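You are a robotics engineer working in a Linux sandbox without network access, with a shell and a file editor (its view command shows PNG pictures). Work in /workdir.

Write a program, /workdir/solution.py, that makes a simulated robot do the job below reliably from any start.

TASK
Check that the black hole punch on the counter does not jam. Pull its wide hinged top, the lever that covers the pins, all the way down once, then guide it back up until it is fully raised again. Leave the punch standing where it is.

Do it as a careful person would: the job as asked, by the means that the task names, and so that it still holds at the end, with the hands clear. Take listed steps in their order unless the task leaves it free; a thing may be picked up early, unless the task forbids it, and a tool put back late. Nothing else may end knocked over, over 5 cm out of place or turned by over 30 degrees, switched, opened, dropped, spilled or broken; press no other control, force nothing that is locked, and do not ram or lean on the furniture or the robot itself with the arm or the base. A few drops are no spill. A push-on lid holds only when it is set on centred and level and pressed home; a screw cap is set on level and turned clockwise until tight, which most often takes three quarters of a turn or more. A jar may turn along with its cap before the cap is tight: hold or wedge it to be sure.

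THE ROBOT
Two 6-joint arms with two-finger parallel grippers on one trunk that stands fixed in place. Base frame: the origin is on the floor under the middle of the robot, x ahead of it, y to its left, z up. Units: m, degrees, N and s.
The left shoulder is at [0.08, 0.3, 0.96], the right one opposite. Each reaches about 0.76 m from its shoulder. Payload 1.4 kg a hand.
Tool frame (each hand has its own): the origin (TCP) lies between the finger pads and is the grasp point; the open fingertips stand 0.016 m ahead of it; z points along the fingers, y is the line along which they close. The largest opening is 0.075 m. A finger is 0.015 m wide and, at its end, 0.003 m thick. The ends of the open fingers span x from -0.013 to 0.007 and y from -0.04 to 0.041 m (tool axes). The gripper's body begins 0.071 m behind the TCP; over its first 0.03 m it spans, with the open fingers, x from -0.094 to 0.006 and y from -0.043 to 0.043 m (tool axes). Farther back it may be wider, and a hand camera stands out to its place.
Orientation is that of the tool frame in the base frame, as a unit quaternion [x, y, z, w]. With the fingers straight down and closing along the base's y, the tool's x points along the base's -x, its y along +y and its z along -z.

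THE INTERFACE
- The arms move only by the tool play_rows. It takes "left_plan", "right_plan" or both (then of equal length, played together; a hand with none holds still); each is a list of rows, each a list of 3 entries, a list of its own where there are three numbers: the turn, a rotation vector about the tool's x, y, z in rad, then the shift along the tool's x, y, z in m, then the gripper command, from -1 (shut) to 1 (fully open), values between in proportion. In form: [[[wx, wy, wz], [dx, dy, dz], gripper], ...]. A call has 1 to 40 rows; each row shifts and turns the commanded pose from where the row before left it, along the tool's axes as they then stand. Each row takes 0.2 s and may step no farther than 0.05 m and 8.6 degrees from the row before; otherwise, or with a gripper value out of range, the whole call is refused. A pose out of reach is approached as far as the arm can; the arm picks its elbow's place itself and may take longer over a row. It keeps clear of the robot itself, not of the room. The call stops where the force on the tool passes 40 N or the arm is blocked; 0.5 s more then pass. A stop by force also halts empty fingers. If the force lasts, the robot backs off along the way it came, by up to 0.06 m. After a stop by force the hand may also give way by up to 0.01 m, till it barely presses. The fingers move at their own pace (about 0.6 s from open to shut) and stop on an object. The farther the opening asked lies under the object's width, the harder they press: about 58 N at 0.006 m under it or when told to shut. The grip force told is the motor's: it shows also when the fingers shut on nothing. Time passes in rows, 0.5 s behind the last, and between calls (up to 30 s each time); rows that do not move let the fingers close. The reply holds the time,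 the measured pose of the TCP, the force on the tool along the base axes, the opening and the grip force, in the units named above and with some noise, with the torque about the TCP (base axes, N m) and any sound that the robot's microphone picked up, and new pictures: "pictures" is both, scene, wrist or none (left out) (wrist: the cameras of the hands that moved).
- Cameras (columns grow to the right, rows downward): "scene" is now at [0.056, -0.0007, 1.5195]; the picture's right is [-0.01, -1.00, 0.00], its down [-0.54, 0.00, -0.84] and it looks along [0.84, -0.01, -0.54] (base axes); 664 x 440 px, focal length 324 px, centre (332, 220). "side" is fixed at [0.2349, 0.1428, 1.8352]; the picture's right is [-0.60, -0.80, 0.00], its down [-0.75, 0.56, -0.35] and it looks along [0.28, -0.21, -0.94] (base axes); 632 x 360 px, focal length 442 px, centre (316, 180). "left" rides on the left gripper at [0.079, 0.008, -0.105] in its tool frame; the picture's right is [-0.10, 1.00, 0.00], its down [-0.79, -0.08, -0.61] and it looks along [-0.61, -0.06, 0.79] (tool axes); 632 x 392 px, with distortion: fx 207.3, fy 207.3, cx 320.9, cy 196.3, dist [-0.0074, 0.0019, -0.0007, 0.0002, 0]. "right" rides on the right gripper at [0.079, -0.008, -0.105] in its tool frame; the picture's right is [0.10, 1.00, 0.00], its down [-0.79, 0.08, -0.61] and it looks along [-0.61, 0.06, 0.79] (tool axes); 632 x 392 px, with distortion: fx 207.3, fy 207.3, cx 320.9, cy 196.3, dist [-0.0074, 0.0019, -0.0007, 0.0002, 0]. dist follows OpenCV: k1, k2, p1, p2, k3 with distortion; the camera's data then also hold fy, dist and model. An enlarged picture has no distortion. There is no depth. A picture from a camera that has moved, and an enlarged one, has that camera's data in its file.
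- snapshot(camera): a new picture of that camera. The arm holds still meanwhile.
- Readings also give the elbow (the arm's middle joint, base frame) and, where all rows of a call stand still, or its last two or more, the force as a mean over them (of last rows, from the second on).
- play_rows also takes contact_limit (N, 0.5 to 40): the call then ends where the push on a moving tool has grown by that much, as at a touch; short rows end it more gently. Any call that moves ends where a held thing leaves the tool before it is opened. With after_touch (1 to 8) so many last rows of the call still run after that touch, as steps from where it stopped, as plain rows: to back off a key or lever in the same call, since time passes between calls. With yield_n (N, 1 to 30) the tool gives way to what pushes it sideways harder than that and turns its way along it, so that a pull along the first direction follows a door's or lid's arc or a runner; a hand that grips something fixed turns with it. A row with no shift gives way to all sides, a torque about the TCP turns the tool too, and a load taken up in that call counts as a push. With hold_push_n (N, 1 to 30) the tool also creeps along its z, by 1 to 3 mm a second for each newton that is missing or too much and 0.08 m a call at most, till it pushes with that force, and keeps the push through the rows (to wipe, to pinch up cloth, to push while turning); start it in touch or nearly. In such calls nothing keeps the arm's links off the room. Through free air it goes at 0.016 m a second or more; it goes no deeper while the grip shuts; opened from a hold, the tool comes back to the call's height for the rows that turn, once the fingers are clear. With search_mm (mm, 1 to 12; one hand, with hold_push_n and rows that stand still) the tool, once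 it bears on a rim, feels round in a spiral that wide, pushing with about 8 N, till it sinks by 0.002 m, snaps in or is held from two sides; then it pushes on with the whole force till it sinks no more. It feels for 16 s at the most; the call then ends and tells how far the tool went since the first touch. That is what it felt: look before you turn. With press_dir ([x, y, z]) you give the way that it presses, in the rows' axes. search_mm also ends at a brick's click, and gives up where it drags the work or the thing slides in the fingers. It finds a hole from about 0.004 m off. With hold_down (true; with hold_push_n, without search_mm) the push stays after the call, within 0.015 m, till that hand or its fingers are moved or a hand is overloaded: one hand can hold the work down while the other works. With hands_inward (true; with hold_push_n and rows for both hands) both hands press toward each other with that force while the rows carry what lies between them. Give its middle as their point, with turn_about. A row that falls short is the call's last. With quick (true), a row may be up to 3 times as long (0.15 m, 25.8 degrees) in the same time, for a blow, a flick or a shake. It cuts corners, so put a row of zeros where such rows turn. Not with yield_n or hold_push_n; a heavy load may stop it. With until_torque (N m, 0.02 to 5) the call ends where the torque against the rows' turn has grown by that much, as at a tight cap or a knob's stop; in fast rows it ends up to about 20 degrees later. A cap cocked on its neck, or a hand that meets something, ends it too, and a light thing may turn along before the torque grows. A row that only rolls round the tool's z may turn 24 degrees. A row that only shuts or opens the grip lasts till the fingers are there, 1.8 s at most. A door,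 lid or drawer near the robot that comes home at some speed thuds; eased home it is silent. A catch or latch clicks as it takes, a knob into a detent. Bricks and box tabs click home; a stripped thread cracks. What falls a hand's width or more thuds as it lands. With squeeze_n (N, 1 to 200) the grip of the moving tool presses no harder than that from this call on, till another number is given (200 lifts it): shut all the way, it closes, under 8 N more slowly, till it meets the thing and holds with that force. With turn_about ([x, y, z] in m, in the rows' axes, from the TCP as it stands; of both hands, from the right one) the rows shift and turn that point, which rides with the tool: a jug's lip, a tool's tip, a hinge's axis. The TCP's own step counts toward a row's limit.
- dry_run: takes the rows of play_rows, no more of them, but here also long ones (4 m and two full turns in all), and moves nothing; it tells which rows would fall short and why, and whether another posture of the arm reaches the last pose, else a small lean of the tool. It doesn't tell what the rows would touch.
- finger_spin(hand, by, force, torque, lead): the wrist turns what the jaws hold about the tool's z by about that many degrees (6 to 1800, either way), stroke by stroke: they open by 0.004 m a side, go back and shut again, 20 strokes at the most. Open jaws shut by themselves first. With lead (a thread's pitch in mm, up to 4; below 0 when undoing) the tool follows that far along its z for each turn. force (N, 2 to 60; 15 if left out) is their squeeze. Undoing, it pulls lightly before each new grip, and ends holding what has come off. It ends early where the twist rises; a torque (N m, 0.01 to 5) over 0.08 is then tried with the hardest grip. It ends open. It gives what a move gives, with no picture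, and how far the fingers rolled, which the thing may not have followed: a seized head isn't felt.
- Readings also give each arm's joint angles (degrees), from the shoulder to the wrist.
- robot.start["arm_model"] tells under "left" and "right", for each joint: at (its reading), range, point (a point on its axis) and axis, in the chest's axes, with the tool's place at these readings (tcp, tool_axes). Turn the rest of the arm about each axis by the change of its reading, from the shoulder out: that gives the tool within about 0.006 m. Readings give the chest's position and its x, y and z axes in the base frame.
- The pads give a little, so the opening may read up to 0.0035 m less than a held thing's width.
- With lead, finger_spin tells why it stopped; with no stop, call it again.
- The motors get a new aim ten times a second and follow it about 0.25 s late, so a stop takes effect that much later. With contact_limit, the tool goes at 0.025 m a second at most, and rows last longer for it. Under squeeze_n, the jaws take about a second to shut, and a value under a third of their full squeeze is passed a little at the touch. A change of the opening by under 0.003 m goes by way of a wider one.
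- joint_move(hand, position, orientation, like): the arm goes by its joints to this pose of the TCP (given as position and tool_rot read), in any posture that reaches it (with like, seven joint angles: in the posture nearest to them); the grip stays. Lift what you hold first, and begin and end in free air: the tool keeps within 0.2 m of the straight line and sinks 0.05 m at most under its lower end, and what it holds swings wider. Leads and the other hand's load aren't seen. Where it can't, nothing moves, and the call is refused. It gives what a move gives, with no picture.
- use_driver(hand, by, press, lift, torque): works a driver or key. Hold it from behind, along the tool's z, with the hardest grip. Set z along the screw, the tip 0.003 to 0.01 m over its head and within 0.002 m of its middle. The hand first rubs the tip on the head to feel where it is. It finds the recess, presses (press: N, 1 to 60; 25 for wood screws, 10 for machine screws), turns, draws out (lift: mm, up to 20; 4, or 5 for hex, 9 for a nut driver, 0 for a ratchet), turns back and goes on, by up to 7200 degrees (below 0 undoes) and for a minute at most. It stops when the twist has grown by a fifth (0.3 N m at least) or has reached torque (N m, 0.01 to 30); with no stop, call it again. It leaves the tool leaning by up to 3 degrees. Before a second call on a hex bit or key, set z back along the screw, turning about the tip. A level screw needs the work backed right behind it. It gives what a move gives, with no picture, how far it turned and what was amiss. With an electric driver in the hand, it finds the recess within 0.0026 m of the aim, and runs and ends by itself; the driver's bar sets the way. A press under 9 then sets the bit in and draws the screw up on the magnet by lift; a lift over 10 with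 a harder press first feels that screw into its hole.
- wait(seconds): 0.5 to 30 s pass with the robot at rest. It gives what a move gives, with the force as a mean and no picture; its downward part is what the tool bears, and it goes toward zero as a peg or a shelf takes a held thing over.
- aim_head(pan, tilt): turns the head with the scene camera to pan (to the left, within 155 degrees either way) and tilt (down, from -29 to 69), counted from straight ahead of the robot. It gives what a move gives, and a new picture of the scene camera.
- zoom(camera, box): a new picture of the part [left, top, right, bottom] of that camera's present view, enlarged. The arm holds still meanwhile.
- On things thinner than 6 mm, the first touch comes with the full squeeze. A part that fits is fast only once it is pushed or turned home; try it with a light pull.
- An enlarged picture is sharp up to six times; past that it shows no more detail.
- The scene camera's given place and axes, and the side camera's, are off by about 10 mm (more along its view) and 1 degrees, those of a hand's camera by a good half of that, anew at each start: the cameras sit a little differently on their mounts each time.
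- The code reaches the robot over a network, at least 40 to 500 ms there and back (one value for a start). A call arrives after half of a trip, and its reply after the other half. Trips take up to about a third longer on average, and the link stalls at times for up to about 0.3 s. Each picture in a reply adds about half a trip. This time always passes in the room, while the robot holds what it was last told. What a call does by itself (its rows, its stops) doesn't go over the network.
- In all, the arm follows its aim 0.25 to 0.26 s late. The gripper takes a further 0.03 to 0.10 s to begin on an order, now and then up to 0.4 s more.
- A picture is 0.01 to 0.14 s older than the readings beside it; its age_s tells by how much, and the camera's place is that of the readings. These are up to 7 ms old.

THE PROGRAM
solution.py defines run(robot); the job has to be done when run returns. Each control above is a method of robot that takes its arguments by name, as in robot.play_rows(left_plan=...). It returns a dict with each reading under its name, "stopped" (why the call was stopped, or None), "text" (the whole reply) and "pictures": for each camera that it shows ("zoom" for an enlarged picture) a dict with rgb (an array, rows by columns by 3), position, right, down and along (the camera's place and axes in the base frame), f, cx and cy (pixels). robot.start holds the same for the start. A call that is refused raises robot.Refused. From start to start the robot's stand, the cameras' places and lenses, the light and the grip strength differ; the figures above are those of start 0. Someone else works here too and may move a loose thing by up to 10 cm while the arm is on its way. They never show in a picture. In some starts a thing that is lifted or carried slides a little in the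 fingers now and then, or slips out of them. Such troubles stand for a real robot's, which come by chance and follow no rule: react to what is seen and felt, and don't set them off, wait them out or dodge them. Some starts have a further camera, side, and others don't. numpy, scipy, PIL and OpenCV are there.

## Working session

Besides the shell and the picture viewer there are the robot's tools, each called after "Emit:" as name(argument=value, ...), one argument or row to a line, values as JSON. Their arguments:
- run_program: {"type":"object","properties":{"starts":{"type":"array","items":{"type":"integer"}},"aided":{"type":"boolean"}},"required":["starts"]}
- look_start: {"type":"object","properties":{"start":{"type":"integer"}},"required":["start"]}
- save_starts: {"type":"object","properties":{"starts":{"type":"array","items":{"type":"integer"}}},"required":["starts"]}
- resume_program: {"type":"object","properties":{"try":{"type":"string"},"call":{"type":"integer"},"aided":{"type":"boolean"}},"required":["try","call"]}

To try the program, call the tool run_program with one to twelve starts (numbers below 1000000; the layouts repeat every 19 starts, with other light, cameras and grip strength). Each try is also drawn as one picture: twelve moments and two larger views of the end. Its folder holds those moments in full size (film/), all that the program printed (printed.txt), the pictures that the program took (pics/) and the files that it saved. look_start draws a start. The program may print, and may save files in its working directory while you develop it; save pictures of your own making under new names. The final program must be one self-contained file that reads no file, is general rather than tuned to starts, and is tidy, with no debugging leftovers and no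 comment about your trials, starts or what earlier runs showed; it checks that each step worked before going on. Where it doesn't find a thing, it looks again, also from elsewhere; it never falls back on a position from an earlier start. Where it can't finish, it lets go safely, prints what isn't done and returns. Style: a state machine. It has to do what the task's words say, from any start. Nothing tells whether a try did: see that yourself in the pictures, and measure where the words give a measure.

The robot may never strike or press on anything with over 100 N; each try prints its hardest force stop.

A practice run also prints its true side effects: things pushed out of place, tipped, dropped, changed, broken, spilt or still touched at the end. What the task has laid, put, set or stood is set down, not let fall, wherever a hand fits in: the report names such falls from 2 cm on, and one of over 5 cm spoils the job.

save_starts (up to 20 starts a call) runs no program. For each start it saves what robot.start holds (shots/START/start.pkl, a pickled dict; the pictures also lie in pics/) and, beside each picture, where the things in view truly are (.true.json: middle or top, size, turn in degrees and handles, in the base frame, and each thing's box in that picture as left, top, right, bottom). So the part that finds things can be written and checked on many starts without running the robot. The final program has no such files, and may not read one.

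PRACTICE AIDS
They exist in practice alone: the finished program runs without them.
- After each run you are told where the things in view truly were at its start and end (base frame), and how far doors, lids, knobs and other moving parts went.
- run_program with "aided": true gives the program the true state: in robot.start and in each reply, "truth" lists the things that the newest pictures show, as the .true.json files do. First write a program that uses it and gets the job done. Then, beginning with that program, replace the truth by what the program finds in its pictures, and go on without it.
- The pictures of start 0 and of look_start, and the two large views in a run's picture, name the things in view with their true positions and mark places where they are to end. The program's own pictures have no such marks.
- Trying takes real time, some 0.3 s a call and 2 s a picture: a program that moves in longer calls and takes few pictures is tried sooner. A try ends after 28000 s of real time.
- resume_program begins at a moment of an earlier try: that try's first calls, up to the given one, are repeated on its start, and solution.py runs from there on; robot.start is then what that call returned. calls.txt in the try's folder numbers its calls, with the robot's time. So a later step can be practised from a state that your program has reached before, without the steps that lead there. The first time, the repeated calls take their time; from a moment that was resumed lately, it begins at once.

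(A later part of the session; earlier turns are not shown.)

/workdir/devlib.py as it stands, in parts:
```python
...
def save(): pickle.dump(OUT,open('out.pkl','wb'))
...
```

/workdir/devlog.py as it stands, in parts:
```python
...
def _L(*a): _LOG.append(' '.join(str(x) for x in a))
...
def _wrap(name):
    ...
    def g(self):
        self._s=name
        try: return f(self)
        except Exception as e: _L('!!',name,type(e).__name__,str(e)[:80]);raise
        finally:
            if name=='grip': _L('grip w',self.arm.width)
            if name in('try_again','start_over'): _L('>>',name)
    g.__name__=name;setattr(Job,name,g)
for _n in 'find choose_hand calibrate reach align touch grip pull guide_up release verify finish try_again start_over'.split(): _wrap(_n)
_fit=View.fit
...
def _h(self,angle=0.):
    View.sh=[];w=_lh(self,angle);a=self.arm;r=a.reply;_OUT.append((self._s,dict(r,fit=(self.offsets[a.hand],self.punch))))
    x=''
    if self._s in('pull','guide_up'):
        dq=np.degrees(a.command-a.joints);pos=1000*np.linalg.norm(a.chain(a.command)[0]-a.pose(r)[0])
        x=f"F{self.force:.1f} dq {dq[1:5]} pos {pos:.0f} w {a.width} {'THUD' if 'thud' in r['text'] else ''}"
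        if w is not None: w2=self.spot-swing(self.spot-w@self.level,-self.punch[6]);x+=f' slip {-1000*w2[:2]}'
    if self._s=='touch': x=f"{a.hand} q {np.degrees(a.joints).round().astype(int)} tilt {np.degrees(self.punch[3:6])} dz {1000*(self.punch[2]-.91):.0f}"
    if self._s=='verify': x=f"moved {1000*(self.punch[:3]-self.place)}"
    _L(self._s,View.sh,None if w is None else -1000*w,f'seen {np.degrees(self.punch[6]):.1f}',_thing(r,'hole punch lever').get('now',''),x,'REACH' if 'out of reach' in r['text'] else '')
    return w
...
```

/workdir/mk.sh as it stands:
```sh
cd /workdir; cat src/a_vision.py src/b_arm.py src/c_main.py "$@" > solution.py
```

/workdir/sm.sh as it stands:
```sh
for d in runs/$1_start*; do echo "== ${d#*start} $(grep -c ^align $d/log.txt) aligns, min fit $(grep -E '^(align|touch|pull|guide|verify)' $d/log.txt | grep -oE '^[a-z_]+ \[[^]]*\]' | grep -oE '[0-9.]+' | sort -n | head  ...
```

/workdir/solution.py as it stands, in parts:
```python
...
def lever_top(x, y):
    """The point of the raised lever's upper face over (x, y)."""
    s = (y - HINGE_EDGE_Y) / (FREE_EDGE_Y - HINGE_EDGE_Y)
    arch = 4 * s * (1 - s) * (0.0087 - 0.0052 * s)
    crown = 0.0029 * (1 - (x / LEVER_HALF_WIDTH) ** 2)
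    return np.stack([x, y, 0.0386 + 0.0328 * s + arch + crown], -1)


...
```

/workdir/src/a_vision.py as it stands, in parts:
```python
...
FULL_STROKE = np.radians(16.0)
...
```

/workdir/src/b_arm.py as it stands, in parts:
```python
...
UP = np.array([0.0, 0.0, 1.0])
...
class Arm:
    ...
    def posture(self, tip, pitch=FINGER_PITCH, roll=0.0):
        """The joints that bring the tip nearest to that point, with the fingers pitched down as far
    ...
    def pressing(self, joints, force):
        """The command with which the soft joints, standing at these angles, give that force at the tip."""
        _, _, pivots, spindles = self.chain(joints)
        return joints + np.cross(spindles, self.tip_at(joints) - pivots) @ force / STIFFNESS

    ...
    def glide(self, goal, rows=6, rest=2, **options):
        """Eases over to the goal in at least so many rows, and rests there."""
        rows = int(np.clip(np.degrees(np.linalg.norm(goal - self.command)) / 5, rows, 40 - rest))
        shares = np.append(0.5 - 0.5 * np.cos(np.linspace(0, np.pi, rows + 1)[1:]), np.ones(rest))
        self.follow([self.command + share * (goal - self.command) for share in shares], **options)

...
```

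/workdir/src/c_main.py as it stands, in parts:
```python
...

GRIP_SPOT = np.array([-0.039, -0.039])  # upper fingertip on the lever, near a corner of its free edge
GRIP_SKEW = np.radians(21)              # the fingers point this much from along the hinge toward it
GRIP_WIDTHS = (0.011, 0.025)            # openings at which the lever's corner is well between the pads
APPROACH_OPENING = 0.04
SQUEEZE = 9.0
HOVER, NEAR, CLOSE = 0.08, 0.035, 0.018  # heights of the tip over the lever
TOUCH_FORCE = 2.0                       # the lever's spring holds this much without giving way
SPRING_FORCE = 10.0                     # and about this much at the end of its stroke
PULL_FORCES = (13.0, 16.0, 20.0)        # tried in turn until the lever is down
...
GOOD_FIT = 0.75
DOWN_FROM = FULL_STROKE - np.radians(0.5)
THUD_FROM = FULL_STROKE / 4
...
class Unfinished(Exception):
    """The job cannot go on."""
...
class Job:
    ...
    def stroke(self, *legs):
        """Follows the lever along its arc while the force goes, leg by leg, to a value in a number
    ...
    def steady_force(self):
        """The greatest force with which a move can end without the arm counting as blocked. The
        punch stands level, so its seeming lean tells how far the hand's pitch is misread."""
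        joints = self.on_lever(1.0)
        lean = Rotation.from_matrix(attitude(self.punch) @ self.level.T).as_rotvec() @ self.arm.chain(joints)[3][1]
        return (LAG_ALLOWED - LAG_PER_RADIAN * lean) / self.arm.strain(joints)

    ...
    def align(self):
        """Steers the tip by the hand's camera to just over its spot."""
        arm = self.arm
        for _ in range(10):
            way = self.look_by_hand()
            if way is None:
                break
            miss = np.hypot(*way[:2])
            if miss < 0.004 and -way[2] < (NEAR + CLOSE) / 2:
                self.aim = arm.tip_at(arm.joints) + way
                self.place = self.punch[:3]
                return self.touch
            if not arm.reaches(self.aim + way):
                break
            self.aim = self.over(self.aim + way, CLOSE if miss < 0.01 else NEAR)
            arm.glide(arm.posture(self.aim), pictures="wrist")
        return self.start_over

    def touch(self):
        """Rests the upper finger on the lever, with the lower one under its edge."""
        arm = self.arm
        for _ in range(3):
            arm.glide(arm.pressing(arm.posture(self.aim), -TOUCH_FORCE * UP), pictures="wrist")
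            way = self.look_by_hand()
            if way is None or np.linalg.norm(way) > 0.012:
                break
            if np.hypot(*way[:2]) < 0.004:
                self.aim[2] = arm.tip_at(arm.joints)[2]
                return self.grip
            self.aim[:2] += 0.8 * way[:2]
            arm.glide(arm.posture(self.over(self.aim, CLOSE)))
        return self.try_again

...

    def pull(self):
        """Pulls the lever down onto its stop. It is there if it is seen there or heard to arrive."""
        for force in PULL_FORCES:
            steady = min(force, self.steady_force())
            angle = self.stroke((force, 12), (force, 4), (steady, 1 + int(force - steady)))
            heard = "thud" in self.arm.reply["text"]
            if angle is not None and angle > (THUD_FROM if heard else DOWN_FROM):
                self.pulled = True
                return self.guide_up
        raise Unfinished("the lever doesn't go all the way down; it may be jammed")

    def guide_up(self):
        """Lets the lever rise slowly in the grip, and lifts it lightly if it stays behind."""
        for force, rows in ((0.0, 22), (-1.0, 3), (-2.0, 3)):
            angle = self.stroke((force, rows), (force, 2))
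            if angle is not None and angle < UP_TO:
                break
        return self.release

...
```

View /workdir/my/z.png

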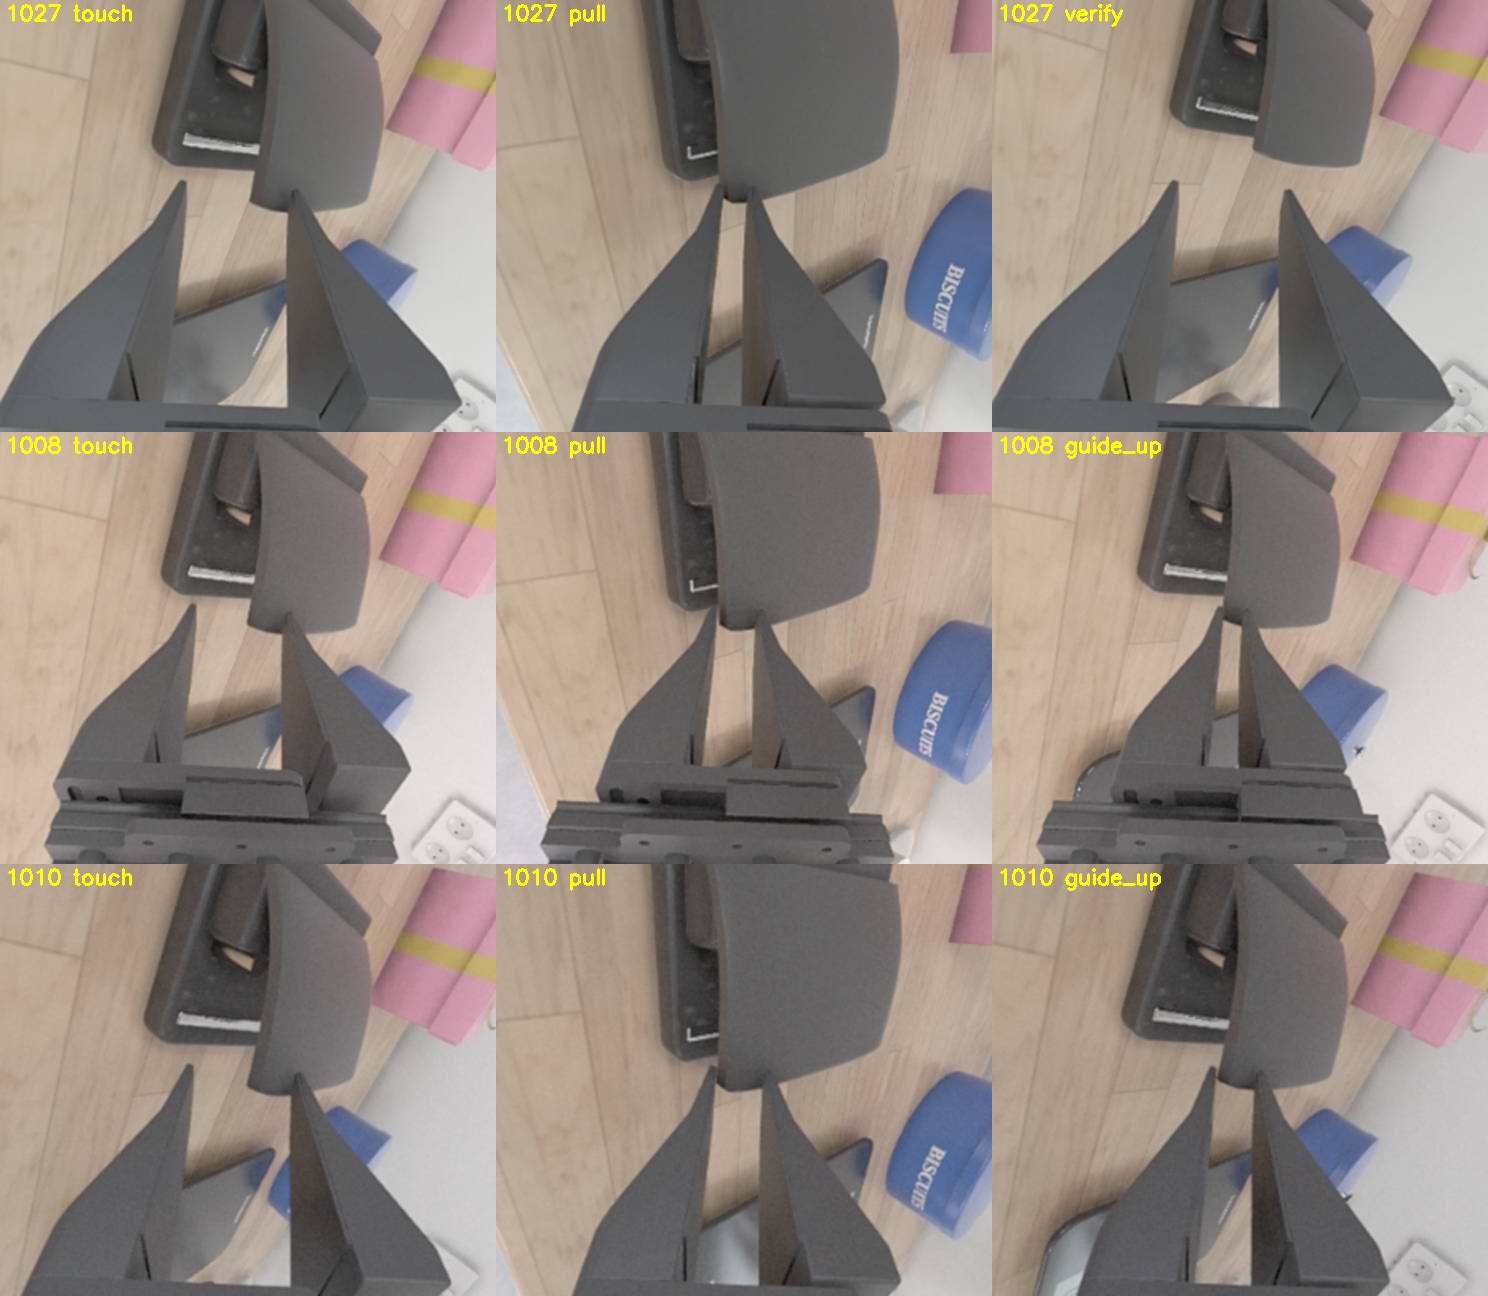

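```bash
cd /workdir && cp -r src src_v1 && python - <<'E'
p='src/c_main.py';s=open(p).read()
s=s.replace("GRIP_SPOT = np.array([-0.039, -0.039])","GRIP_SPOT = np.array([-0.036, -0.039])")
s=s.replace("GRIP_WIDTHS = (0.011, 0.025) ","GRIP_WIDTHS = (0.014, 0.026) ")
s=s.replace("DOWN_FROM = FULL_STROKE - np.radians(0.5)","DOWN_FROM = FULL_STROKE - np.radians(2)")
old=s[s.index("    def pull(self):"):s.index("    def guide_up(self):")]
new='''    def pull(self):
        """Pulls the lever down onto its stop. It is there if it is heard to arrive, or if it is seen
        at the end of its stroke both before and after a harder pull."""
        seen_down = 0
        for force in PULL_FORCES:
            steady = min(force, self.steady_force())
            angle = self.stroke((force, 12), (force, 4), (steady, 1 + int(force - steady)))
            heard = "thud" in self.arm.reply["text"] and (angle is None or angle > THUD_FROM)
            seen_down += angle is not None and angle > DOWN_FROM
            if heard or seen_down == 2:
                self.pulled = True
                return self.guide_up
        raise Unfinished("the lever doesn't go all the way down; it may be jammed")

'''
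s=s.replace(old,new)
s=s.replace('''        for _ in range(3):
            arm.glide(arm.pressing(arm.posture(self.aim), -TOUCH_FORCE * UP), pictures="wrist")''','''        for tolerance in (0.003, 0.003, 0.004, 0.004):
            arm.glide(arm.pressing(arm.posture(self.aim), -TOUCH_FORCE * UP), pictures="wrist")''')
s=s.replace("            if np.hypot(*way[:2]) < 0.004:\n                self.aim[2]","            if np.hypot(*way[:2]) < tolerance:\n                self.aim[2]")
open(p,'w').write(s)
E
bash mk.sh devlog.py; diff src_v1/c_main.py src/c_main.py | grep -c '^>'
```

```text
11
```

Emit:
run_program(
  starts=[1,1008,1014,1027,10,13,16,1017,1020,1023],
  aided=true,
)

```text
start 1: the program ran to its end; ended at 49 s after 15 calls; force stops 0; side effects: none; picture: runs/027_start1/film.png
truly, at the start (base frame, m): hole punch lever middle [0.72, 0.02, 0.968], turned to -0.0 degrees (shut 0.0, open 16.0); kitchen scale tare button middle [0.672, -0.275, 0.929], slid to -0.0 (shut 0.0, open 0.002); marker pen middle [0.698, 0.38, 0.919], turned -20.0 degrees; button middle [0.698, -0.5, 0.912], turned 0.0 degrees; kitchen scale middle [0.758, -0.22, 0.919], turned -90.0 degrees; hole punch middle [0.72, 0.03, 0.929], turned 0.0 degrees; wire handle middle [0.82, 0.228, 0.935], turned to 0.0 degrees (shut 0.0, open 155.0); clip jaw middle [0.834, 0.246, 0.935], turned to -0.0 degrees (shut 0.0, open 38.0)
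truly, at the end (base frame, m): hole punch lever middle [0.722, 0.021, 0.968], turned to -0.0 degrees (shut 0.0, open 16.0); kitchen scale tare button middle [0.672, -0.275, 0.929], slid to -0.0 (shut 0.0, open 0.002); marker pen middle [0.698, 0.38, 0.919], turned -20.0 degrees; button middle [0.698, -0.5, 0.912], turned 0.0 degrees; kitchen scale middle [0.758, -0.22, 0.919], turned -90.0 degrees; hole punch middle [0.722, 0.032, 0.929], turned 0.0 degrees; wire handle middle [0.82, 0.228, 0.935], turned to 0.0 degrees (shut 0.0, open 155.0); clip jaw middle [0.834, 0.246, 0.935], turned to -0.0 degrees (shut 0.0, open 38.0)
truly, parts that move: hole punch lever turns from 0 (shut) to 16 (open) degrees: -0 at the start, -0 to 16 on the way, -0 at the end; kitchen scale tare button slides from 0 (shut) to 2 (open) mm: -0 at the start, -0 to -0 on the way, -0 at the end; wire handle turns from 0 (shut) to 155 (open) degrees: 0 at the start, 0 to 0 on the way, 0 at the end; clip jaw turns from 0 (shut) to 38 (open) degrees: -0 at the start, -0 to -0 on the way, -0 at the end; wire handle turns from 0 (shut) to 155 (open) degrees: 0 at the start, 0 to 0 on the way, 0 at the end; wire handle turns from 0 (shut) to 155 (open) degrees: 0 at the start, 0 to 0 on the way, 0 at the end
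The lever went all the way down and is fully raised again: the punch does not jam.

start 1008: the program ran to its end; ended at 47 s after 15 calls; force stops 0; side effects: none; picture: runs/027_start1008/film.png
truly, at the start (base frame, m): hole punch lever middle [0.72, 0.02, 0.968], turned to -0.0 degrees (shut 0.0, open 16.0); kitchen scale tare button middle [0.672, -0.275, 0.929], slid to -0.0 (shut 0.0, open 0.002); marker pen middle [0.698, 0.38, 0.919], turned -20.0 degrees; button middle [0.698, -0.5, 0.912], turned 0.0 degrees; kitchen scale middle [0.758, -0.22, 0.919], turned -90.0 degrees; hole punch middle [0.72, 0.03, 0.929], turned 0.0 degrees; wire handle middle [0.82, 0.228, 0.935], turned to 0.0 degrees (shut 0.0, open 155.0); clip jaw middle [0.834, 0.246, 0.935], turned to -0.0 degrees (shut 0.0, open 38.0)
truly, at the end (base frame, m): hole punch lever middle [0.721, 0.021, 0.968], turned to -0.0 degrees (shut 0.0, open 16.0); kitchen scale tare button middle [0.672, -0.275, 0.929], slid to -0.0 (shut 0.0, open 0.002); marker pen middle [0.698, 0.38, 0.919], turned -20.0 degrees; button middle [0.698, -0.5, 0.912], turned 0.0 degrees; kitchen scale middle [0.758, -0.22, 0.919], turned -90.0 degrees; hole punch middle [0.721, 0.031, 0.929], turned 0.0 degrees; wire handle middle [0.82, 0.228, 0.935], turned to 0.0 degrees (shut 0.0, open 155.0); clip jaw middle [0.834, 0.246, 0.935], turned to -0.0 degrees (shut 0.0, open 38.0)
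truly, parts that move: hole punch lever turns from 0 (shut) to 16 (open) degrees: -0 at the start, -0 to 16 on the way, -0 at the end; kitchen scale tare button slides from 0 (shut) to 2 (open) mm: -0 at the start, -0 to -0 on the way, -0 at the end; wire handle turns from 0 (shut) to 155 (open) degrees: 0 at the start, 0 to 0 on the way, 0 at the end; clip jaw turns from 0 (shut) to 38 (open) degrees: -0 at the start, -0 to -0 on the way, -0 at the end; wire handle turns from 0 (shut) to 155 (open) degrees: 0 at the start, 0 to 0 on the way, 0 at the end; wire handle turns from 0 (shut) to 155 (open) degrees: 0 at the start, 0 to 0 on the way, 0 at the end
The lever went all the way down and is fully raised again: the punch does not jam.

start 1014: the program ran to its end; ended at 58 s after 17 calls; force stops 0; side effects: none; picture: runs/027_start1014/film.png
truly, at the start (base frame, m): hole punch lever middle [0.72, 0.02, 0.968], turned to -0.0 degrees (shut 0.0, open 16.0); kitchen scale tare button middle [0.672, -0.275, 0.929], slid to -0.0 (shut 0.0, open 0.002); marker pen middle [0.698, 0.38, 0.919], turned -20.0 degrees; button middle [0.698, -0.5, 0.912], turned 0.0 degrees; kitchen scale middle [0.758, -0.22, 0.919], turned -90.0 degrees; hole punch middle [0.72, 0.03, 0.929], turned 0.0 degrees; wire handle middle [0.82, 0.228, 0.935], turned to 0.0 degrees (shut 0.0, open 155.0); clip jaw middle [0.834, 0.246, 0.935], turned to -0.0 degrees (shut 0.0, open 38.0)
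truly, at the end (base frame, m): hole punch lever middle [0.722, 0.022, 0.968], turned to -0.0 degrees (shut 0.0, open 16.0); kitchen scale tare button middle [0.672, -0.275, 0.929], slid to -0.0 (shut 0.0, open 0.002); marker pen middle [0.698, 0.38, 0.919], turned -20.0 degrees; button middle [0.698, -0.5, 0.912], turned 0.0 degrees; kitchen scale middle [0.758, -0.22, 0.919], turned -90.0 degrees; hole punch middle [0.722, 0.032, 0.929], turned -1.0 degrees; wire handle middle [0.82, 0.228, 0.935], turned to 0.0 degrees (shut 0.0, open 155.0); clip jaw middle [0.834, 0.246, 0.935], turned to -0.0 degrees (shut 0.0, open 38.0)
truly, parts that move: hole punch lever turns from 0 (shut) to 16 (open) degrees: -0 at the start, -0 to 16 on the way, -0 at the end; kitchen scale tare button slides from 0 (shut) to 2 (open) mm: -0 at the start, -0 to -0 on the way, -0 at the end; wire handle turns from 0 (shut) to 155 (open) degrees: 0 at the start, 0 to 0 on the way, 0 at the end; clip jaw turns from 0 (shut) to 38 (open) degrees: -0 at the start, -0 to -0 on the way, -0 at the end; wire handle turns from 0 (shut) to 155 (open) degrees: 0 at the start, 0 to 0 on the way, 0 at the end; wire handle turns from 0 (shut) to 155 (open) degrees: 0 at the start, 0 to 0 on the way, 0 at the end
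The lever went all the way down and is fully raised again: the punch does not jam.

start 1027: the program ran to its end; ended at 46 s after 15 calls; force stops 0; side effects: none; picture: runs/027_start1027/film.png
truly, at the start (base frame, m): hole punch lever middle [0.72, 0.02, 0.968], turned to -0.0 degrees (shut 0.0, open 16.0); kitchen scale tare button middle [0.672, -0.275, 0.929], slid to -0.0 (shut 0.0, open 0.002); marker pen middle [0.698, 0.38, 0.919], turned -20.0 degrees; button middle [0.698, -0.5, 0.912], turned 0.0 degrees; kitchen scale middle [0.758, -0.22, 0.919], turned -90.0 degrees; hole punch middle [0.72, 0.03, 0.929], turned 0.0 degrees; wire handle middle [0.82, 0.228, 0.935], turned to 0.0 degrees (shut 0.0, open 155.0); clip jaw middle [0.834, 0.246, 0.935], turned to -0.0 degrees (shut 0.0, open 38.0)
truly, at the end (base frame, m): hole punch lever middle [0.721, 0.021, 0.968], turned to -0.0 degrees (shut 0.0, open 16.0); kitchen scale tare button middle [0.672, -0.275, 0.929], slid to -0.0 (shut 0.0, open 0.002); marker pen middle [0.698, 0.38, 0.919], turned -20.0 degrees; button middle [0.698, -0.5, 0.912], turned 0.0 degrees; kitchen scale middle [0.758, -0.22, 0.919], turned -90.0 degrees; hole punch middle [0.721, 0.031, 0.929], turned 0.0 degrees; wire handle middle [0.82, 0.228, 0.935], turned to 0.0 degrees (shut 0.0, open 155.0); clip jaw middle [0.834, 0.246, 0.935], turned to -0.0 degrees (shut 0.0, open 38.0)
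truly, parts that move: hole punch lever turns from 0 (shut) to 16 (open) degrees: -0 at the start, -0 to 16 on the way, -0 at the end; kitchen scale tare button slides from 0 (shut) to 2 (open) mm: -0 at the start, -0 to -0 on the way, -0 at the end; wire handle turns from 0 (shut) to 155 (open) degrees: 0 at the start, 0 to 0 on the way, 0 at the end; clip jaw turns from 0 (shut) to 38 (open) degrees: -0 at the start, -0 to -0 on the way, -0 at the end; wire handle turns from 0 (shut) to 155 (open) degrees: 0 at the start, 0 to 0 on the way, 0 at the end; wire handle turns from 0 (shut) to 155 (open) degrees: 0 at the start, 0 to 0 on the way, 0 at the end
The lever went all the way down and is fully raised again: the punch does not jam.

start 10: the program ran to its end; ended at 46 s after 15 calls; force stops 0; side effects: none; picture: runs/027_start10/film.png
truly, at the start (base frame, m): hole punch lever middle [0.72, 0.02, 0.968], turned to -0.0 degrees (shut 0.0, open 16.0); kitchen scale tare button middle [0.672, -0.275, 0.929], slid to -0.0 (shut 0.0, open 0.002); marker pen middle [0.698, 0.38, 0.919], turned -20.0 degrees; button middle [0.698, -0.5, 0.912], turned 0.0 degrees; kitchen scale middle [0.758, -0.22, 0.919], turned -90.0 degrees; hole punch middle [0.72, 0.03, 0.929], turned 0.0 degrees; wire handle middle [0.82, 0.228, 0.935], turned to 0.0 degrees (shut 0.0, open 155.0); clip jaw middle [0.834, 0.246, 0.935], turned to -0.0 degrees (shut 0.0, open 38.0)
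truly, at the end (base frame, m): hole punch lever middle [0.724, 0.024, 0.968], turned to -0.0 degrees (shut 0.0, open 16.0); kitchen scale tare button middle [0.672, -0.275, 0.929], slid to -0.0 (shut 0.0, open 0.002); marker pen middle [0.698, 0.38, 0.919], turned -20.0 degrees; button middle [0.698, -0.5, 0.912], turned 0.0 degrees; kitchen scale middle [0.758, -0.22, 0.919], turned -90.0 degrees; hole punch middle [0.725, 0.034, 0.929], turned -4.0 degrees; wire handle middle [0.82, 0.228, 0.935], turned to 0.0 degrees (shut 0.0, open 155.0); clip jaw middle [0.834, 0.246, 0.935], turned to -0.0 degrees (shut 0.0, open 38.0)
truly, parts that move: hole punch lever turns from 0 (shut) to 16 (open) degrees: -0 at the start, -0 to 15.5 on the way, -0 at the end; kitchen scale tare button slides from 0 (shut) to 2 (open) mm: -0 at the start, -0 to -0 on the way, -0 at the end; wire handle turns from 0 (shut) to 155 (open) degrees: 0 at the start, 0 to 0 on the way, 0 at the end; clip jaw turns from 0 (shut) to 38 (open) degrees: -0 at the start, -0 to -0 on the way, -0 at the end; wire handle turns from 0 (shut) to 155 (open) degrees: 0 at the start, 0 to 0 on the way, 0 at the end; wire handle turns from 0 (shut) to 155 (open) degrees: 0 at the start, 0 to 0 on the way, 0 at the end
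The lever went all the way down and is fully raised again: the punch does not jam.

start 13: the program ran to its end; ended at 49 s after 15 calls; force stops 0; side effects: none; picture: runs/027_start13/film.png
truly, at the start (base frame, m): hole punch lever middle [0.72, 0.02, 0.968], turned to -0.0 degrees (shut 0.0, open 16.0); marker pen middle [0.698, 0.38, 0.919], turned -20.0 degrees; button middle [0.698, -0.5, 0.912], turned 0.0 degrees; kitchen scale middle [0.758, -0.22, 0.919], turned -90.0 degrees; hole punch middle [0.72, 0.03, 0.929], turned 0.0 degrees; wire handle middle [0.82, 0.228, 0.935], turned to 0.0 degrees (shut 0.0, open 155.0); clip jaw middle [0.834, 0.246, 0.935], turned to -0.0 degrees (shut 0.0, open 38.0)
truly, at the end (base frame, m): hole punch lever middle [0.726, 0.024, 0.968], turned to -0.0 degrees (shut 0.0, open 16.0); kitchen scale tare button middle [0.672, -0.275, 0.929], slid to -0.0 (shut 0.0, open 0.002); marker pen middle [0.698, 0.38, 0.919], turned -20.0 degrees; button middle [0.698, -0.5, 0.912], turned 0.0 degrees; kitchen scale middle [0.758, -0.22, 0.919], turned -90.0 degrees; hole punch middle [0.726, 0.034, 0.929], turned -2.0 degrees; wire handle middle [0.82, 0.228, 0.935], turned to 0.0 degrees (shut 0.0, open 155.0); clip jaw middle [0.834, 0.246, 0.935], turned to -0.0 degrees (shut 0.0, open 38.0)
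truly, parts that move: hole punch lever turns from 0 (shut) to 16 (open) degrees: -0 at the start, -0 to 13.5 on the way, -0 at the end; wire handle turns from 0 (shut) to 155 (open) degrees: 0 at the start, 0 to 0 on the way, 0 at the end; clip jaw turns from 0 (shut) to 38 (open) degrees: -0 at the start, -0 to -0 on the way, -0 at the end; wire handle turns from 0 (shut) to 155 (open) degrees: 0 at the start, 0 to 0 on the way, 0 at the end; wire handle turns from 0 (shut) to 155 (open) degrees: 0 at the start, 0 to 0 on the way, 0 at the end; kitchen scale tare button slides from 0 (shut) to 2 (open) mm: -0 at the start, -0 to -0 on the way, -0 at the end
The lever went all the way down and is fully raised again: the punch does not jam.

start 16: the program ran to its end; ended at 51 s after 15 calls; force stops 0; side effects: none; picture: runs/027_start16/film.png
truly, at the start (base frame, m): hole punch lever middle [0.72, 0.02, 0.968], turned to -0.0 degrees (shut 0.0, open 16.0); kitchen scale tare button middle [0.672, -0.275, 0.929], slid to -0.0 (shut 0.0, open 0.002); marker pen middle [0.698, 0.38, 0.919], turned -20.0 degrees; button middle [0.698, -0.5, 0.912], turned 0.0 degrees; kitchen scale middle [0.758, -0.22, 0.919], turned -90.0 degrees; hole punch middle [0.72, 0.03, 0.929], turned 0.0 degrees; clip jaw middle [0.834, 0.246, 0.935], turned to -0.0 degrees (shut 0.0, open 38.0)
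truly, at the end (base frame, m): hole punch lever middle [0.724, 0.023, 0.968], turned to -0.0 degrees (shut 0.0, open 16.0); kitchen scale tare button middle [0.672, -0.275, 0.929], slid to -0.0 (shut 0.0, open 0.002); marker pen middle [0.698, 0.38, 0.919], turned -20.0 degrees; button middle [0.698, -0.5, 0.912], turned 0.0 degrees; kitchen scale middle [0.758, -0.22, 0.919], turned -90.0 degrees; hole punch middle [0.724, 0.033, 0.929], turned -2.0 degrees; wire handle middle [0.82, 0.228, 0.935], turned to 0.0 degrees (shut 0.0, open 155.0); clip jaw middle [0.834, 0.246, 0.935], turned to -0.0 degrees (shut 0.0, open 38.0)
truly, parts that move: hole punch lever turns from 0 (shut) to 16 (open) degrees: -0 at the start, -0 to 13.4 on the way, -0 at the end; kitchen scale tare button slides from 0 (shut) to 2 (open) mm: -0 at the start, -0 to -0 on the way, -0 at the end; clip jaw turns from 0 (shut) to 38 (open) degrees: -0 at the start, -0 to -0 on the way, -0 at the end; wire handle turns from 0 (shut) to 155 (open) degrees: 0 at the start, 0 to 0 on the way, 0 at the end; wire handle turns from 0 (shut) to 155 (open) degrees: 0 at the start, 0 to 0 on the way, 0 at the end; wire handle turns from 0 (shut) to 155 (open) degrees: 0 at the start, 0 to 0 on the way, 0 at the end
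The lever went all the way down and is fully raised again: the punch does not jam.

start 1017: the program ran to its end; ended at 52 s after 15 calls; force stops 0; side effects: none; picture: runs/027_start1017/film.png
truly, at the start (base frame, m): hole punch lever middle [0.72, 0.02, 0.968], turned to -0.0 degrees (shut 0.0, open 16.0); kitchen scale tare button middle [0.672, -0.275, 0.929], slid to -0.0 (shut 0.0, open 0.002); marker pen middle [0.698, 0.38, 0.919], turned -20.0 degrees; button middle [0.698, -0.5, 0.912], turned 0.0 degrees; kitchen scale middle [0.758, -0.22, 0.919], turned -90.0 degrees; hole punch middle [0.72, 0.03, 0.929], turned 0.0 degrees; wire handle middle [0.82, 0.228, 0.935], turned to 0.0 degrees (shut 0.0, open 155.0); clip jaw middle [0.834, 0.246, 0.935], turned to -0.0 degrees (shut 0.0, open 38.0)
truly, at the end (base frame, m): hole punch lever middle [0.724, 0.022, 0.968], turned to -0.0 degrees (shut 0.0, open 16.0); kitchen scale tare button middle [0.672, -0.275, 0.929], slid to -0.0 (shut 0.0, open 0.002); marker pen middle [0.698, 0.38, 0.919], turned -20.0 degrees; button middle [0.698, -0.5, 0.912], turned 0.0 degrees; kitchen scale middle [0.758, -0.22, 0.919], turned -90.0 degrees; hole punch middle [0.724, 0.033, 0.929], turned -1.0 degrees; wire handle middle [0.82, 0.228, 0.935], turned to 0.0 degrees (shut 0.0, open 155.0); clip jaw middle [0.834, 0.246, 0.935], turned to -0.0 degrees (shut 0.0, open 38.0)
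truly, parts that move: hole punch lever turns from 0 (shut) to 16 (open) degrees: -0 at the start, -0 to 13.9 on the way, -0 at the end; kitchen scale tare button slides from 0 (shut) to 2 (open) mm: -0 at the start, -0 to -0 on the way, -0 at the end; wire handle turns from 0 (shut) to 155 (open) degrees: 0 at the start, 0 to 0 on the way, 0 at the end; clip jaw turns from 0 (shut) to 38 (open) degrees: -0 at the start, -0 to -0 on the way, -0 at the end; wire handle turns from 0 (shut) to 155 (open) degrees: 0 at the start, 0 to 0 on the way, 0 at the end; wire handle turns from 0 (shut) to 155 (open) degrees: 0 at the start, 0 to 0 on the way, 0 at the end
The lever went all the way down and is fully raised again: the punch does not jam.

start 1020: the program ran to its end; ended at 52 s after 16 calls; force stops 0; side effects: none; picture: runs/027_start1020/film.png
truly, at the start (base frame, m): hole punch lever middle [0.72, 0.02, 0.968], turned to -0.0 degrees (shut 0.0, open 16.0); kitchen scale tare button middle [0.672, -0.275, 0.929], slid to -0.0 (shut 0.0, open 0.002); marker pen middle [0.698, 0.38, 0.919], turned -20.0 degrees; button middle [0.698, -0.5, 0.912], turned 0.0 degrees; kitchen scale middle [0.758, -0.22, 0.919], turned -90.0 degrees; hole punch middle [0.72, 0.03, 0.929], turned 0.0 degrees; wire handle middle [0.82, 0.228, 0.935], turned to 0.0 degrees (shut 0.0, open 155.0); clip jaw middle [0.834, 0.246, 0.935], turned to -0.0 degrees (shut 0.0, open 38.0)
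truly, at the end (base frame, m): hole punch lever middle [0.725, 0.026, 0.968], turned to -0.0 degrees (shut 0.0, open 16.0); kitchen scale tare button middle [0.672, -0.275, 0.929], slid to -0.0 (shut 0.0, open 0.002); marker pen middle [0.698, 0.38, 0.919], turned -20.0 degrees; button middle [0.698, -0.5, 0.912], turned 0.0 degrees; kitchen scale middle [0.758, -0.22, 0.919], turned -90.0 degrees; hole punch middle [0.726, 0.036, 0.929], turned -5.0 degrees; wire handle middle [0.82, 0.228, 0.935], turned to 0.0 degrees (shut 0.0, open 155.0); clip jaw middle [0.834, 0.246, 0.935], turned to -0.0 degrees (shut 0.0, open 38.0)
truly, parts that move: hole punch lever turns from 0 (shut) to 16 (open) degrees: -0 at the start, -0 to 15 on the way, -0 at the end; kitchen scale tare button slides from 0 (shut) to 2 (open) mm: -0 at the start, -0 to -0 on the way, -0 at the end; wire handle turns from 0 (shut) to 155 (open) degrees: 0 at the start, 0 to 0 on the way, 0 at the end; clip jaw turns from 0 (shut) to 38 (open) degrees: -0 at the start, -0 to -0 on the way, -0 at the end; wire handle turns from 0 (shut) to 155 (open) degrees: 0 at the start, 0 to 0 on the way, 0 at the end; wire handle turns from 0 (shut) to 155 (open) degrees: 0 at the start, 0 to 0 on the way, 0 at the end
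The lever went all the way down and is fully raised again: the punch does not jam.

start 1023: the program ran to its end; ended at 47 s after 15 calls; force stops 0; side effects: none; picture: runs/027_start1023/film.png
truly, at the start (base frame, m): hole punch lever middle [0.72, 0.02, 0.968], turned to -0.0 degrees (shut 0.0, open 16.0); kitchen scale tare button middle [0.672, -0.275, 0.929], slid to -0.0 (shut 0.0, open 0.002); marker pen middle [0.698, 0.38, 0.919], turned -20.0 degrees; button middle [0.698, -0.5, 0.912], turned 0.0 degrees; kitchen scale middle [0.758, -0.22, 0.919], turned -90.0 degrees; hole punch middle [0.72, 0.03, 0.929], turned 0.0 degrees; wire handle middle [0.82, 0.228, 0.935], turned to 0.0 degrees (shut 0.0, open 155.0); clip jaw middle [0.834, 0.246, 0.935], turned to -0.0 degrees (shut 0.0, open 38.0)
truly, at the end (base frame, m): hole punch lever middle [0.724, 0.022, 0.968], turned to -0.0 degrees (shut 0.0, open 16.0); kitchen scale tare button middle [0.672, -0.275, 0.929], slid to -0.0 (shut 0.0, open 0.002); marker pen middle [0.698, 0.38, 0.919], turned -20.0 degrees; button middle [0.698, -0.5, 0.912], turned 0.0 degrees; kitchen scale middle [0.758, -0.22, 0.919], turned -90.0 degrees; hole punch middle [0.724, 0.033, 0.929], turned -2.0 degrees; wire handle middle [0.82, 0.228, 0.935], turned to 0.0 degrees (shut 0.0, open 155.0); clip jaw middle [0.834, 0.246, 0.935], turned to -0.0 degrees (shut 0.0, open 38.0)
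truly, parts that move: hole punch lever turns from 0 (shut) to 16 (open) degrees: -0 at the start, -0 to 13.7 on the way, -0 at the end; kitchen scale tare button slides from 0 (shut) to 2 (open) mm: -0 at the start, -0 to -0 on the way, -0 at the end; wire handle turns from 0 (shut) to 155 (open) degrees: 0 at the start, 0 to 0 on the way, 0 at the end; clip jaw turns from 0 (shut) to 38 (open) degrees: -0 at the start, -0 to -0 on the way, -0 at the end; wire handle turns from 0 (shut) to 155 (open) degrees: 0 at the start, 0 to 0 on the way, 0 at the end; wire handle turns from 0 (shut) to 155 (open) degrees: 0 at the start, 0 to 0 on the way, 0 at the end
The lever went all the way down and is fully raised again: the punch does not jam.
```

```bash
cd /workdir && bash sm.sh 027
```

```text
== 1 3 aligns, min fit 0.95, zoom 1.0
touch [-2.6 0. 4.2] seen 0.6 -0.0  tilt [-0.5 -4.7 -0.4] dz 20  grip w 0.0158 pull seen 15.9 16.0 F13.0 dq [5.8 3.4 5.8 3. ] pos 111 w 0.0155 THUD slip [-7.7 2.4]  guide_up seen -0.1 -0.0  w 0.0119 slip [-12.9 1.5] 
== 10 3 aligns, min fit 0.93, zoom 1.0
touch [-0.1 1.7 4.6] seen -0.3 -0.0  tilt [-0.7 3.5 -1. ] dz -17  grip w 0.0189 pull seen 14.7 15.5 F9.6 dq [4.1 2.5 4.8 2.4] pos 83 w 0.0221 THUD slip [-1.3 2.3]  guide_up seen -0.1 -0.0  w 0.017 slip [-4.3 3.8] 
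== 1008 3 aligns, min fit 0.95, zoom 1.0
touch [-1.4 0.5 5. ] seen 0.1 0.0  tilt [0.8 -4. 0.3] dz 20  grip w 0.0194 pull seen 15.5 16.0 F12.4 dq [5.7 3.1 6. 2.5] pos 107 w 0.0206 THUD slip [-2.7 -0.5]  guide_up seen 0.2 -0.0  w 0.0159 slip [-5. -2.4] 
== 1014 3 aligns, min fit 0.96, zoom 0.99
touch [-3.2 2.1 3.8] seen 0.1 -0.0  tilt [-0.4 -0.9 1.3] dz 9  touch [-0.4 -0.6 2.9] seen 0.8 0.9  tilt [-0. -0.8 1.8] dz 9  grip w 0.0188 pull seen 17.1 16.0 F12.1 dq [5.7 2.1 6. 2.5] pos 99 w 0.0208 THUD slip [-1.1 -2.7]  guide_up seen -0.1 -0.0  w 0.0136 slip [-7.7 -3.4] 
== 1017 3 aligns, min fit 0.94, zoom 1.0
touch [1. -0.1 4.1] seen -0.3 -0.0  tilt [-0.3 3.5 -0.3] dz -16  grip w 0.019 pull seen 11.6 13.9 F9.7 dq [4.8 1.8 4.6 2. ] pos 84 w 0.0212 THUD slip [-1.3 -3.4]  guide_up seen -0.2 -0.0  w 0.0152 slip [-4.5 -2.5] 
== 1020 4 aligns, min fit 0.77, zoom 1.0
touch [-2.7 0.7 4.1] seen -0.2 -0.0  tilt [0.9 2.2 -3.1] dz -17  grip w 0.0182 pull seen 14.0 15.0 F9.8 dq [4.6 1.6 5.1 2.3] pos 83 w 0.021 THUD slip [-1.5 -1.4]  !! guide_up Stopped stopped in row 24 (right hand): the held thing left the tool; the commanded pose
== 1023 3 aligns, min fit 0.94, zoom 1.0
touch [0.2 1.6 3.4] seen -0.3 -0.0  tilt [-1.9 3.8 1.7] dz -12  grip w 0.017 pull seen 14.0 13.7 F10.0 dq [3.6 4.4 2.7 1.9] pos 84 w 0.0201 THUD slip [-1.3 -2.4]  guide_up seen -0.2 -0.0  w 0.0139 slip [-6.3 -1. ] 
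== 1027 3 aligns, min fit 0.93, zoom 1.0
touch [-1.1 -1.4 2.3] seen 1.4 1.4  tilt [0.6 -3.6 0.7] dz 20  grip w 0.017 pull seen 15.9 16.0 F12.7 dq [6. 2.5 6.4 2.5] pos 106 w 0.0189 THUD slip [-3.8 -1.8]  guide_up seen -0.2 -0.0  w 0.0129 slip [-8.6 -2.1] 
== 13 3 aligns, min fit 0.96, zoom 1.0
touch [1.6 -0.1 4. ] seen -0.1 0.0  tilt [0.4 2.5 -2.5] dz -17  grip w 0.0192 pull seen 13.8 13.5 F9.7 dq [4.6 1.9 4.7 2.4] pos 84 w 0.0214 THUD slip [-0.1 -4.5]  !! guide_up Stopped stopped in row 16 (right hand): the held thing left the tool; the commanded pose
== 16 3 aligns, min fit 0.93, zoom 1.0
touch [-0.7 0.5 3.3] seen -0.1 -0.0  tilt [-1.7 4. 2.1] dz -12  grip w 0.0198 pull seen 13.2 13.4 F9.7 dq [4.8 1.9 4.7 1.9] pos 85 w 0.0227 THUD slip [1.9 -3.7]  guide_up seen -0.1 -0.0  w 0.0165 slip [-1.8 -1. ] 
```

```bash
cd /workdir && for s in 1020 13; do cat runs/027_start$s/calls.txt | tail -6 | xargs; ls runs/027_start$s/pics | grep png | xargs; done; python - <<'E'
import pickle,numpy as np,cv2,glob,json
from PIL import Image
rows=[]
for s in ('027_start1020','027_start13','026_start1027'):
    ims=[]
    for f in sorted(glob.glob(f'/workdir/runs/{s}/pics/*_right.png'))[-4:-1]:
        a=np.array(Image.open(f).convert('RGB')); im=(255*(a/255.)**0.6).astype(np.uint8)[60:330,170:480]
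        im=cv2.resize(im,None,fx=1.6,fy=1.6,interpolation=cv2.INTER_CUBIC)
        cv2.putText(im,f'{s} {f[-13:]}',(5,20),0,0.7,(255,255,0),2); ims.append(im)
    rows.append(np.hstack(ims[:3]))
Image.fromarray(np.vstack(rows)).save('/workdir/my/z.png')
E
```

```text
11 30.0 s play_rows 12 34.9 s play_rows 13 40.9 s play_rows 14 42.7 s play_rows 15 45.5 s play_rows 16 52.1 s play_rows
000_left.png 000_right.png 000_scene.png 000_side.png 001_scene.png 002_zoom.png 006_right.png 008_right.png 009_right.png 011_right.png 012_right.png 016_right.png 018_right.png 021_right.png
10 28.5 s play_rows 11 33.5 s play_rows 12 37.8 s play_rows 13 39.6 s play_rows 14 42.5 s play_rows 15 49.2 s play_rows
000_left.png 000_right.png 000_scene.png 000_side.png 001_scene.png 002_zoom.png 006_right.png 008_right.png 009_right.png 011_right.png 015_right.png 017_right.png 020_right.png
```

View /workdir/my/z.png

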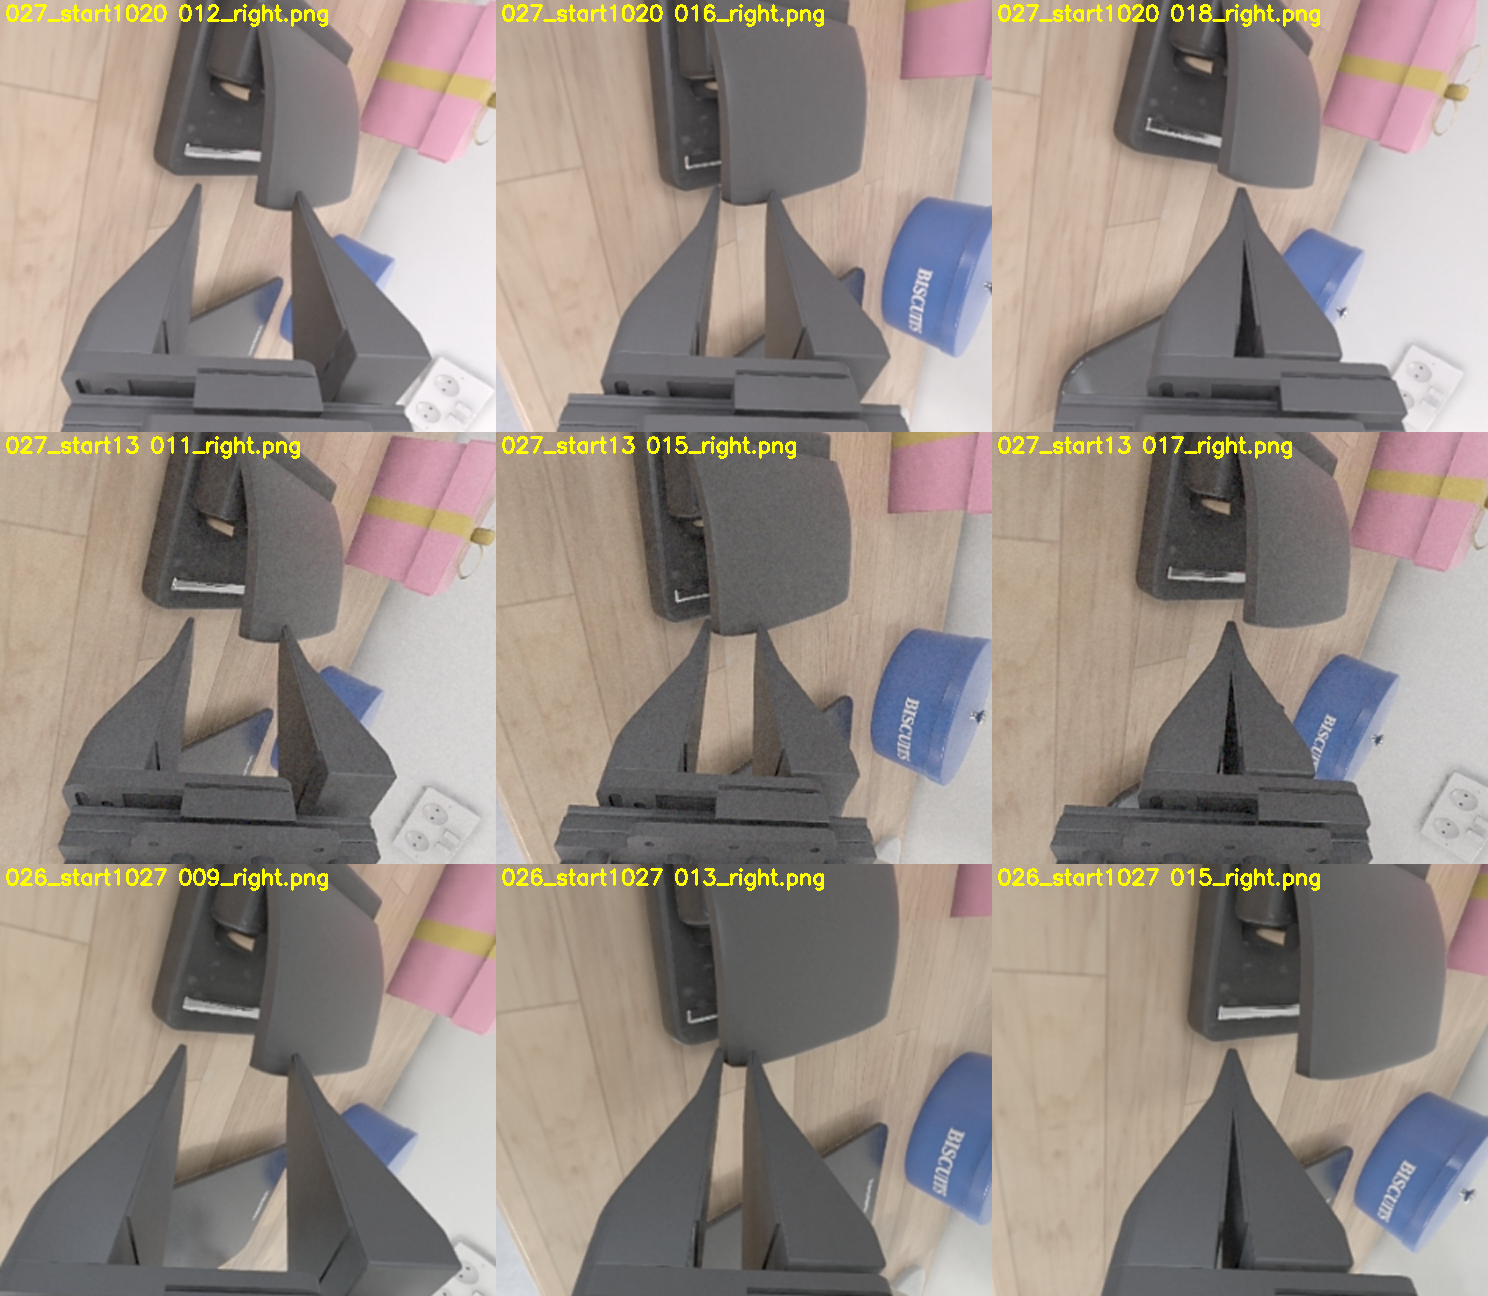

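```bash
cd /workdir && python - <<'E'
p='src/c_main.py';s=open(p).read()
s=s.replace("GRIP_SPOT = np.array([-0.036, -0.039])  # upper fingertip on the lever, near a corner of its free edge\n",
"GRIP_SPOT = np.array([-0.039, -0.039])  # upper fingertip on the lever, near a corner of its free edge\nGRIP_DEEPER = 0.004                     # farther along the edge it holds better, but strains the arm more\n")
s=s.replace("GRIP_WIDTHS = (0.014, 0.026) ","GRIP_WIDTHS = (0.013, 0.025) ")
s=s.replace('''                self.place = self.punch[:3]
                return self.touch
''','''                self.place = self.punch[:3]
                return self.choose_depth
''')
s=s.replace('''    def touch(self):
''','''    def choose_depth(self):
        """Moves the spot farther onto the lever as far as the arm has force to spare."""
        deeper = np.interp(self.steady_force(), (SPRING_FORCE + 0.5, PULL_FORCES[0]), (0, GRIP_DEEPER))
        spot = lever_top(self.spot[0] + self.arm.upper * deeper, self.spot[1])
        self.aim, self.spot = self.aim + self.level @ (spot - self.spot), spot
        return self.touch

    def touch(self):
''')
s=s.replace('''        """Lets the lever rise slowly in the grip, and lifts it lightly if it stays behind."""
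''','''        """Lets the lever rise slowly between the fingers, and lifts it lightly if it stays behind.
        The grip is eased, as it would squeeze the unloaded corner out."""
        self.arm.squeezing, self.arm.opening = False, self.arm.width + GRIP_PLAY
''')
s=s.replace("APPROACH_OPENING = 0.04\n","GRIP_PLAY = 0.0035\nAPPROACH_OPENING = 0.04\n")
open(p,'w').write(s)
p='devlog.py';s=open(p).read()
s=s.replace("align touch","align choose_depth touch")
s=s.replace("            if name=='grip': _L('grip w',self.arm.width)\n","            if name=='grip': _L('grip w',self.arm.width)\n            if name=='choose_depth': _L('x',round(1000*self.spot[0],1))\n")
s=s.replace("x=f\"F{self.force:.1f} dq {dq[1:5]} pos {pos:.0f} w","x=f\"F{self.force:.1f} Fm {np.linalg.norm(r[a.hand+'_ft_force']):.1f} pos {pos:.0f} w")
open(p,'w').write(s)
E
sed -i 's/F0.0 dq\.\*pos/F0.0 Fm.*pos/' sm.sh; bash mk.sh devlog.py; python -c "import ast;ast.parse(open('solution.py').read())"
```

```text
(no output)
```

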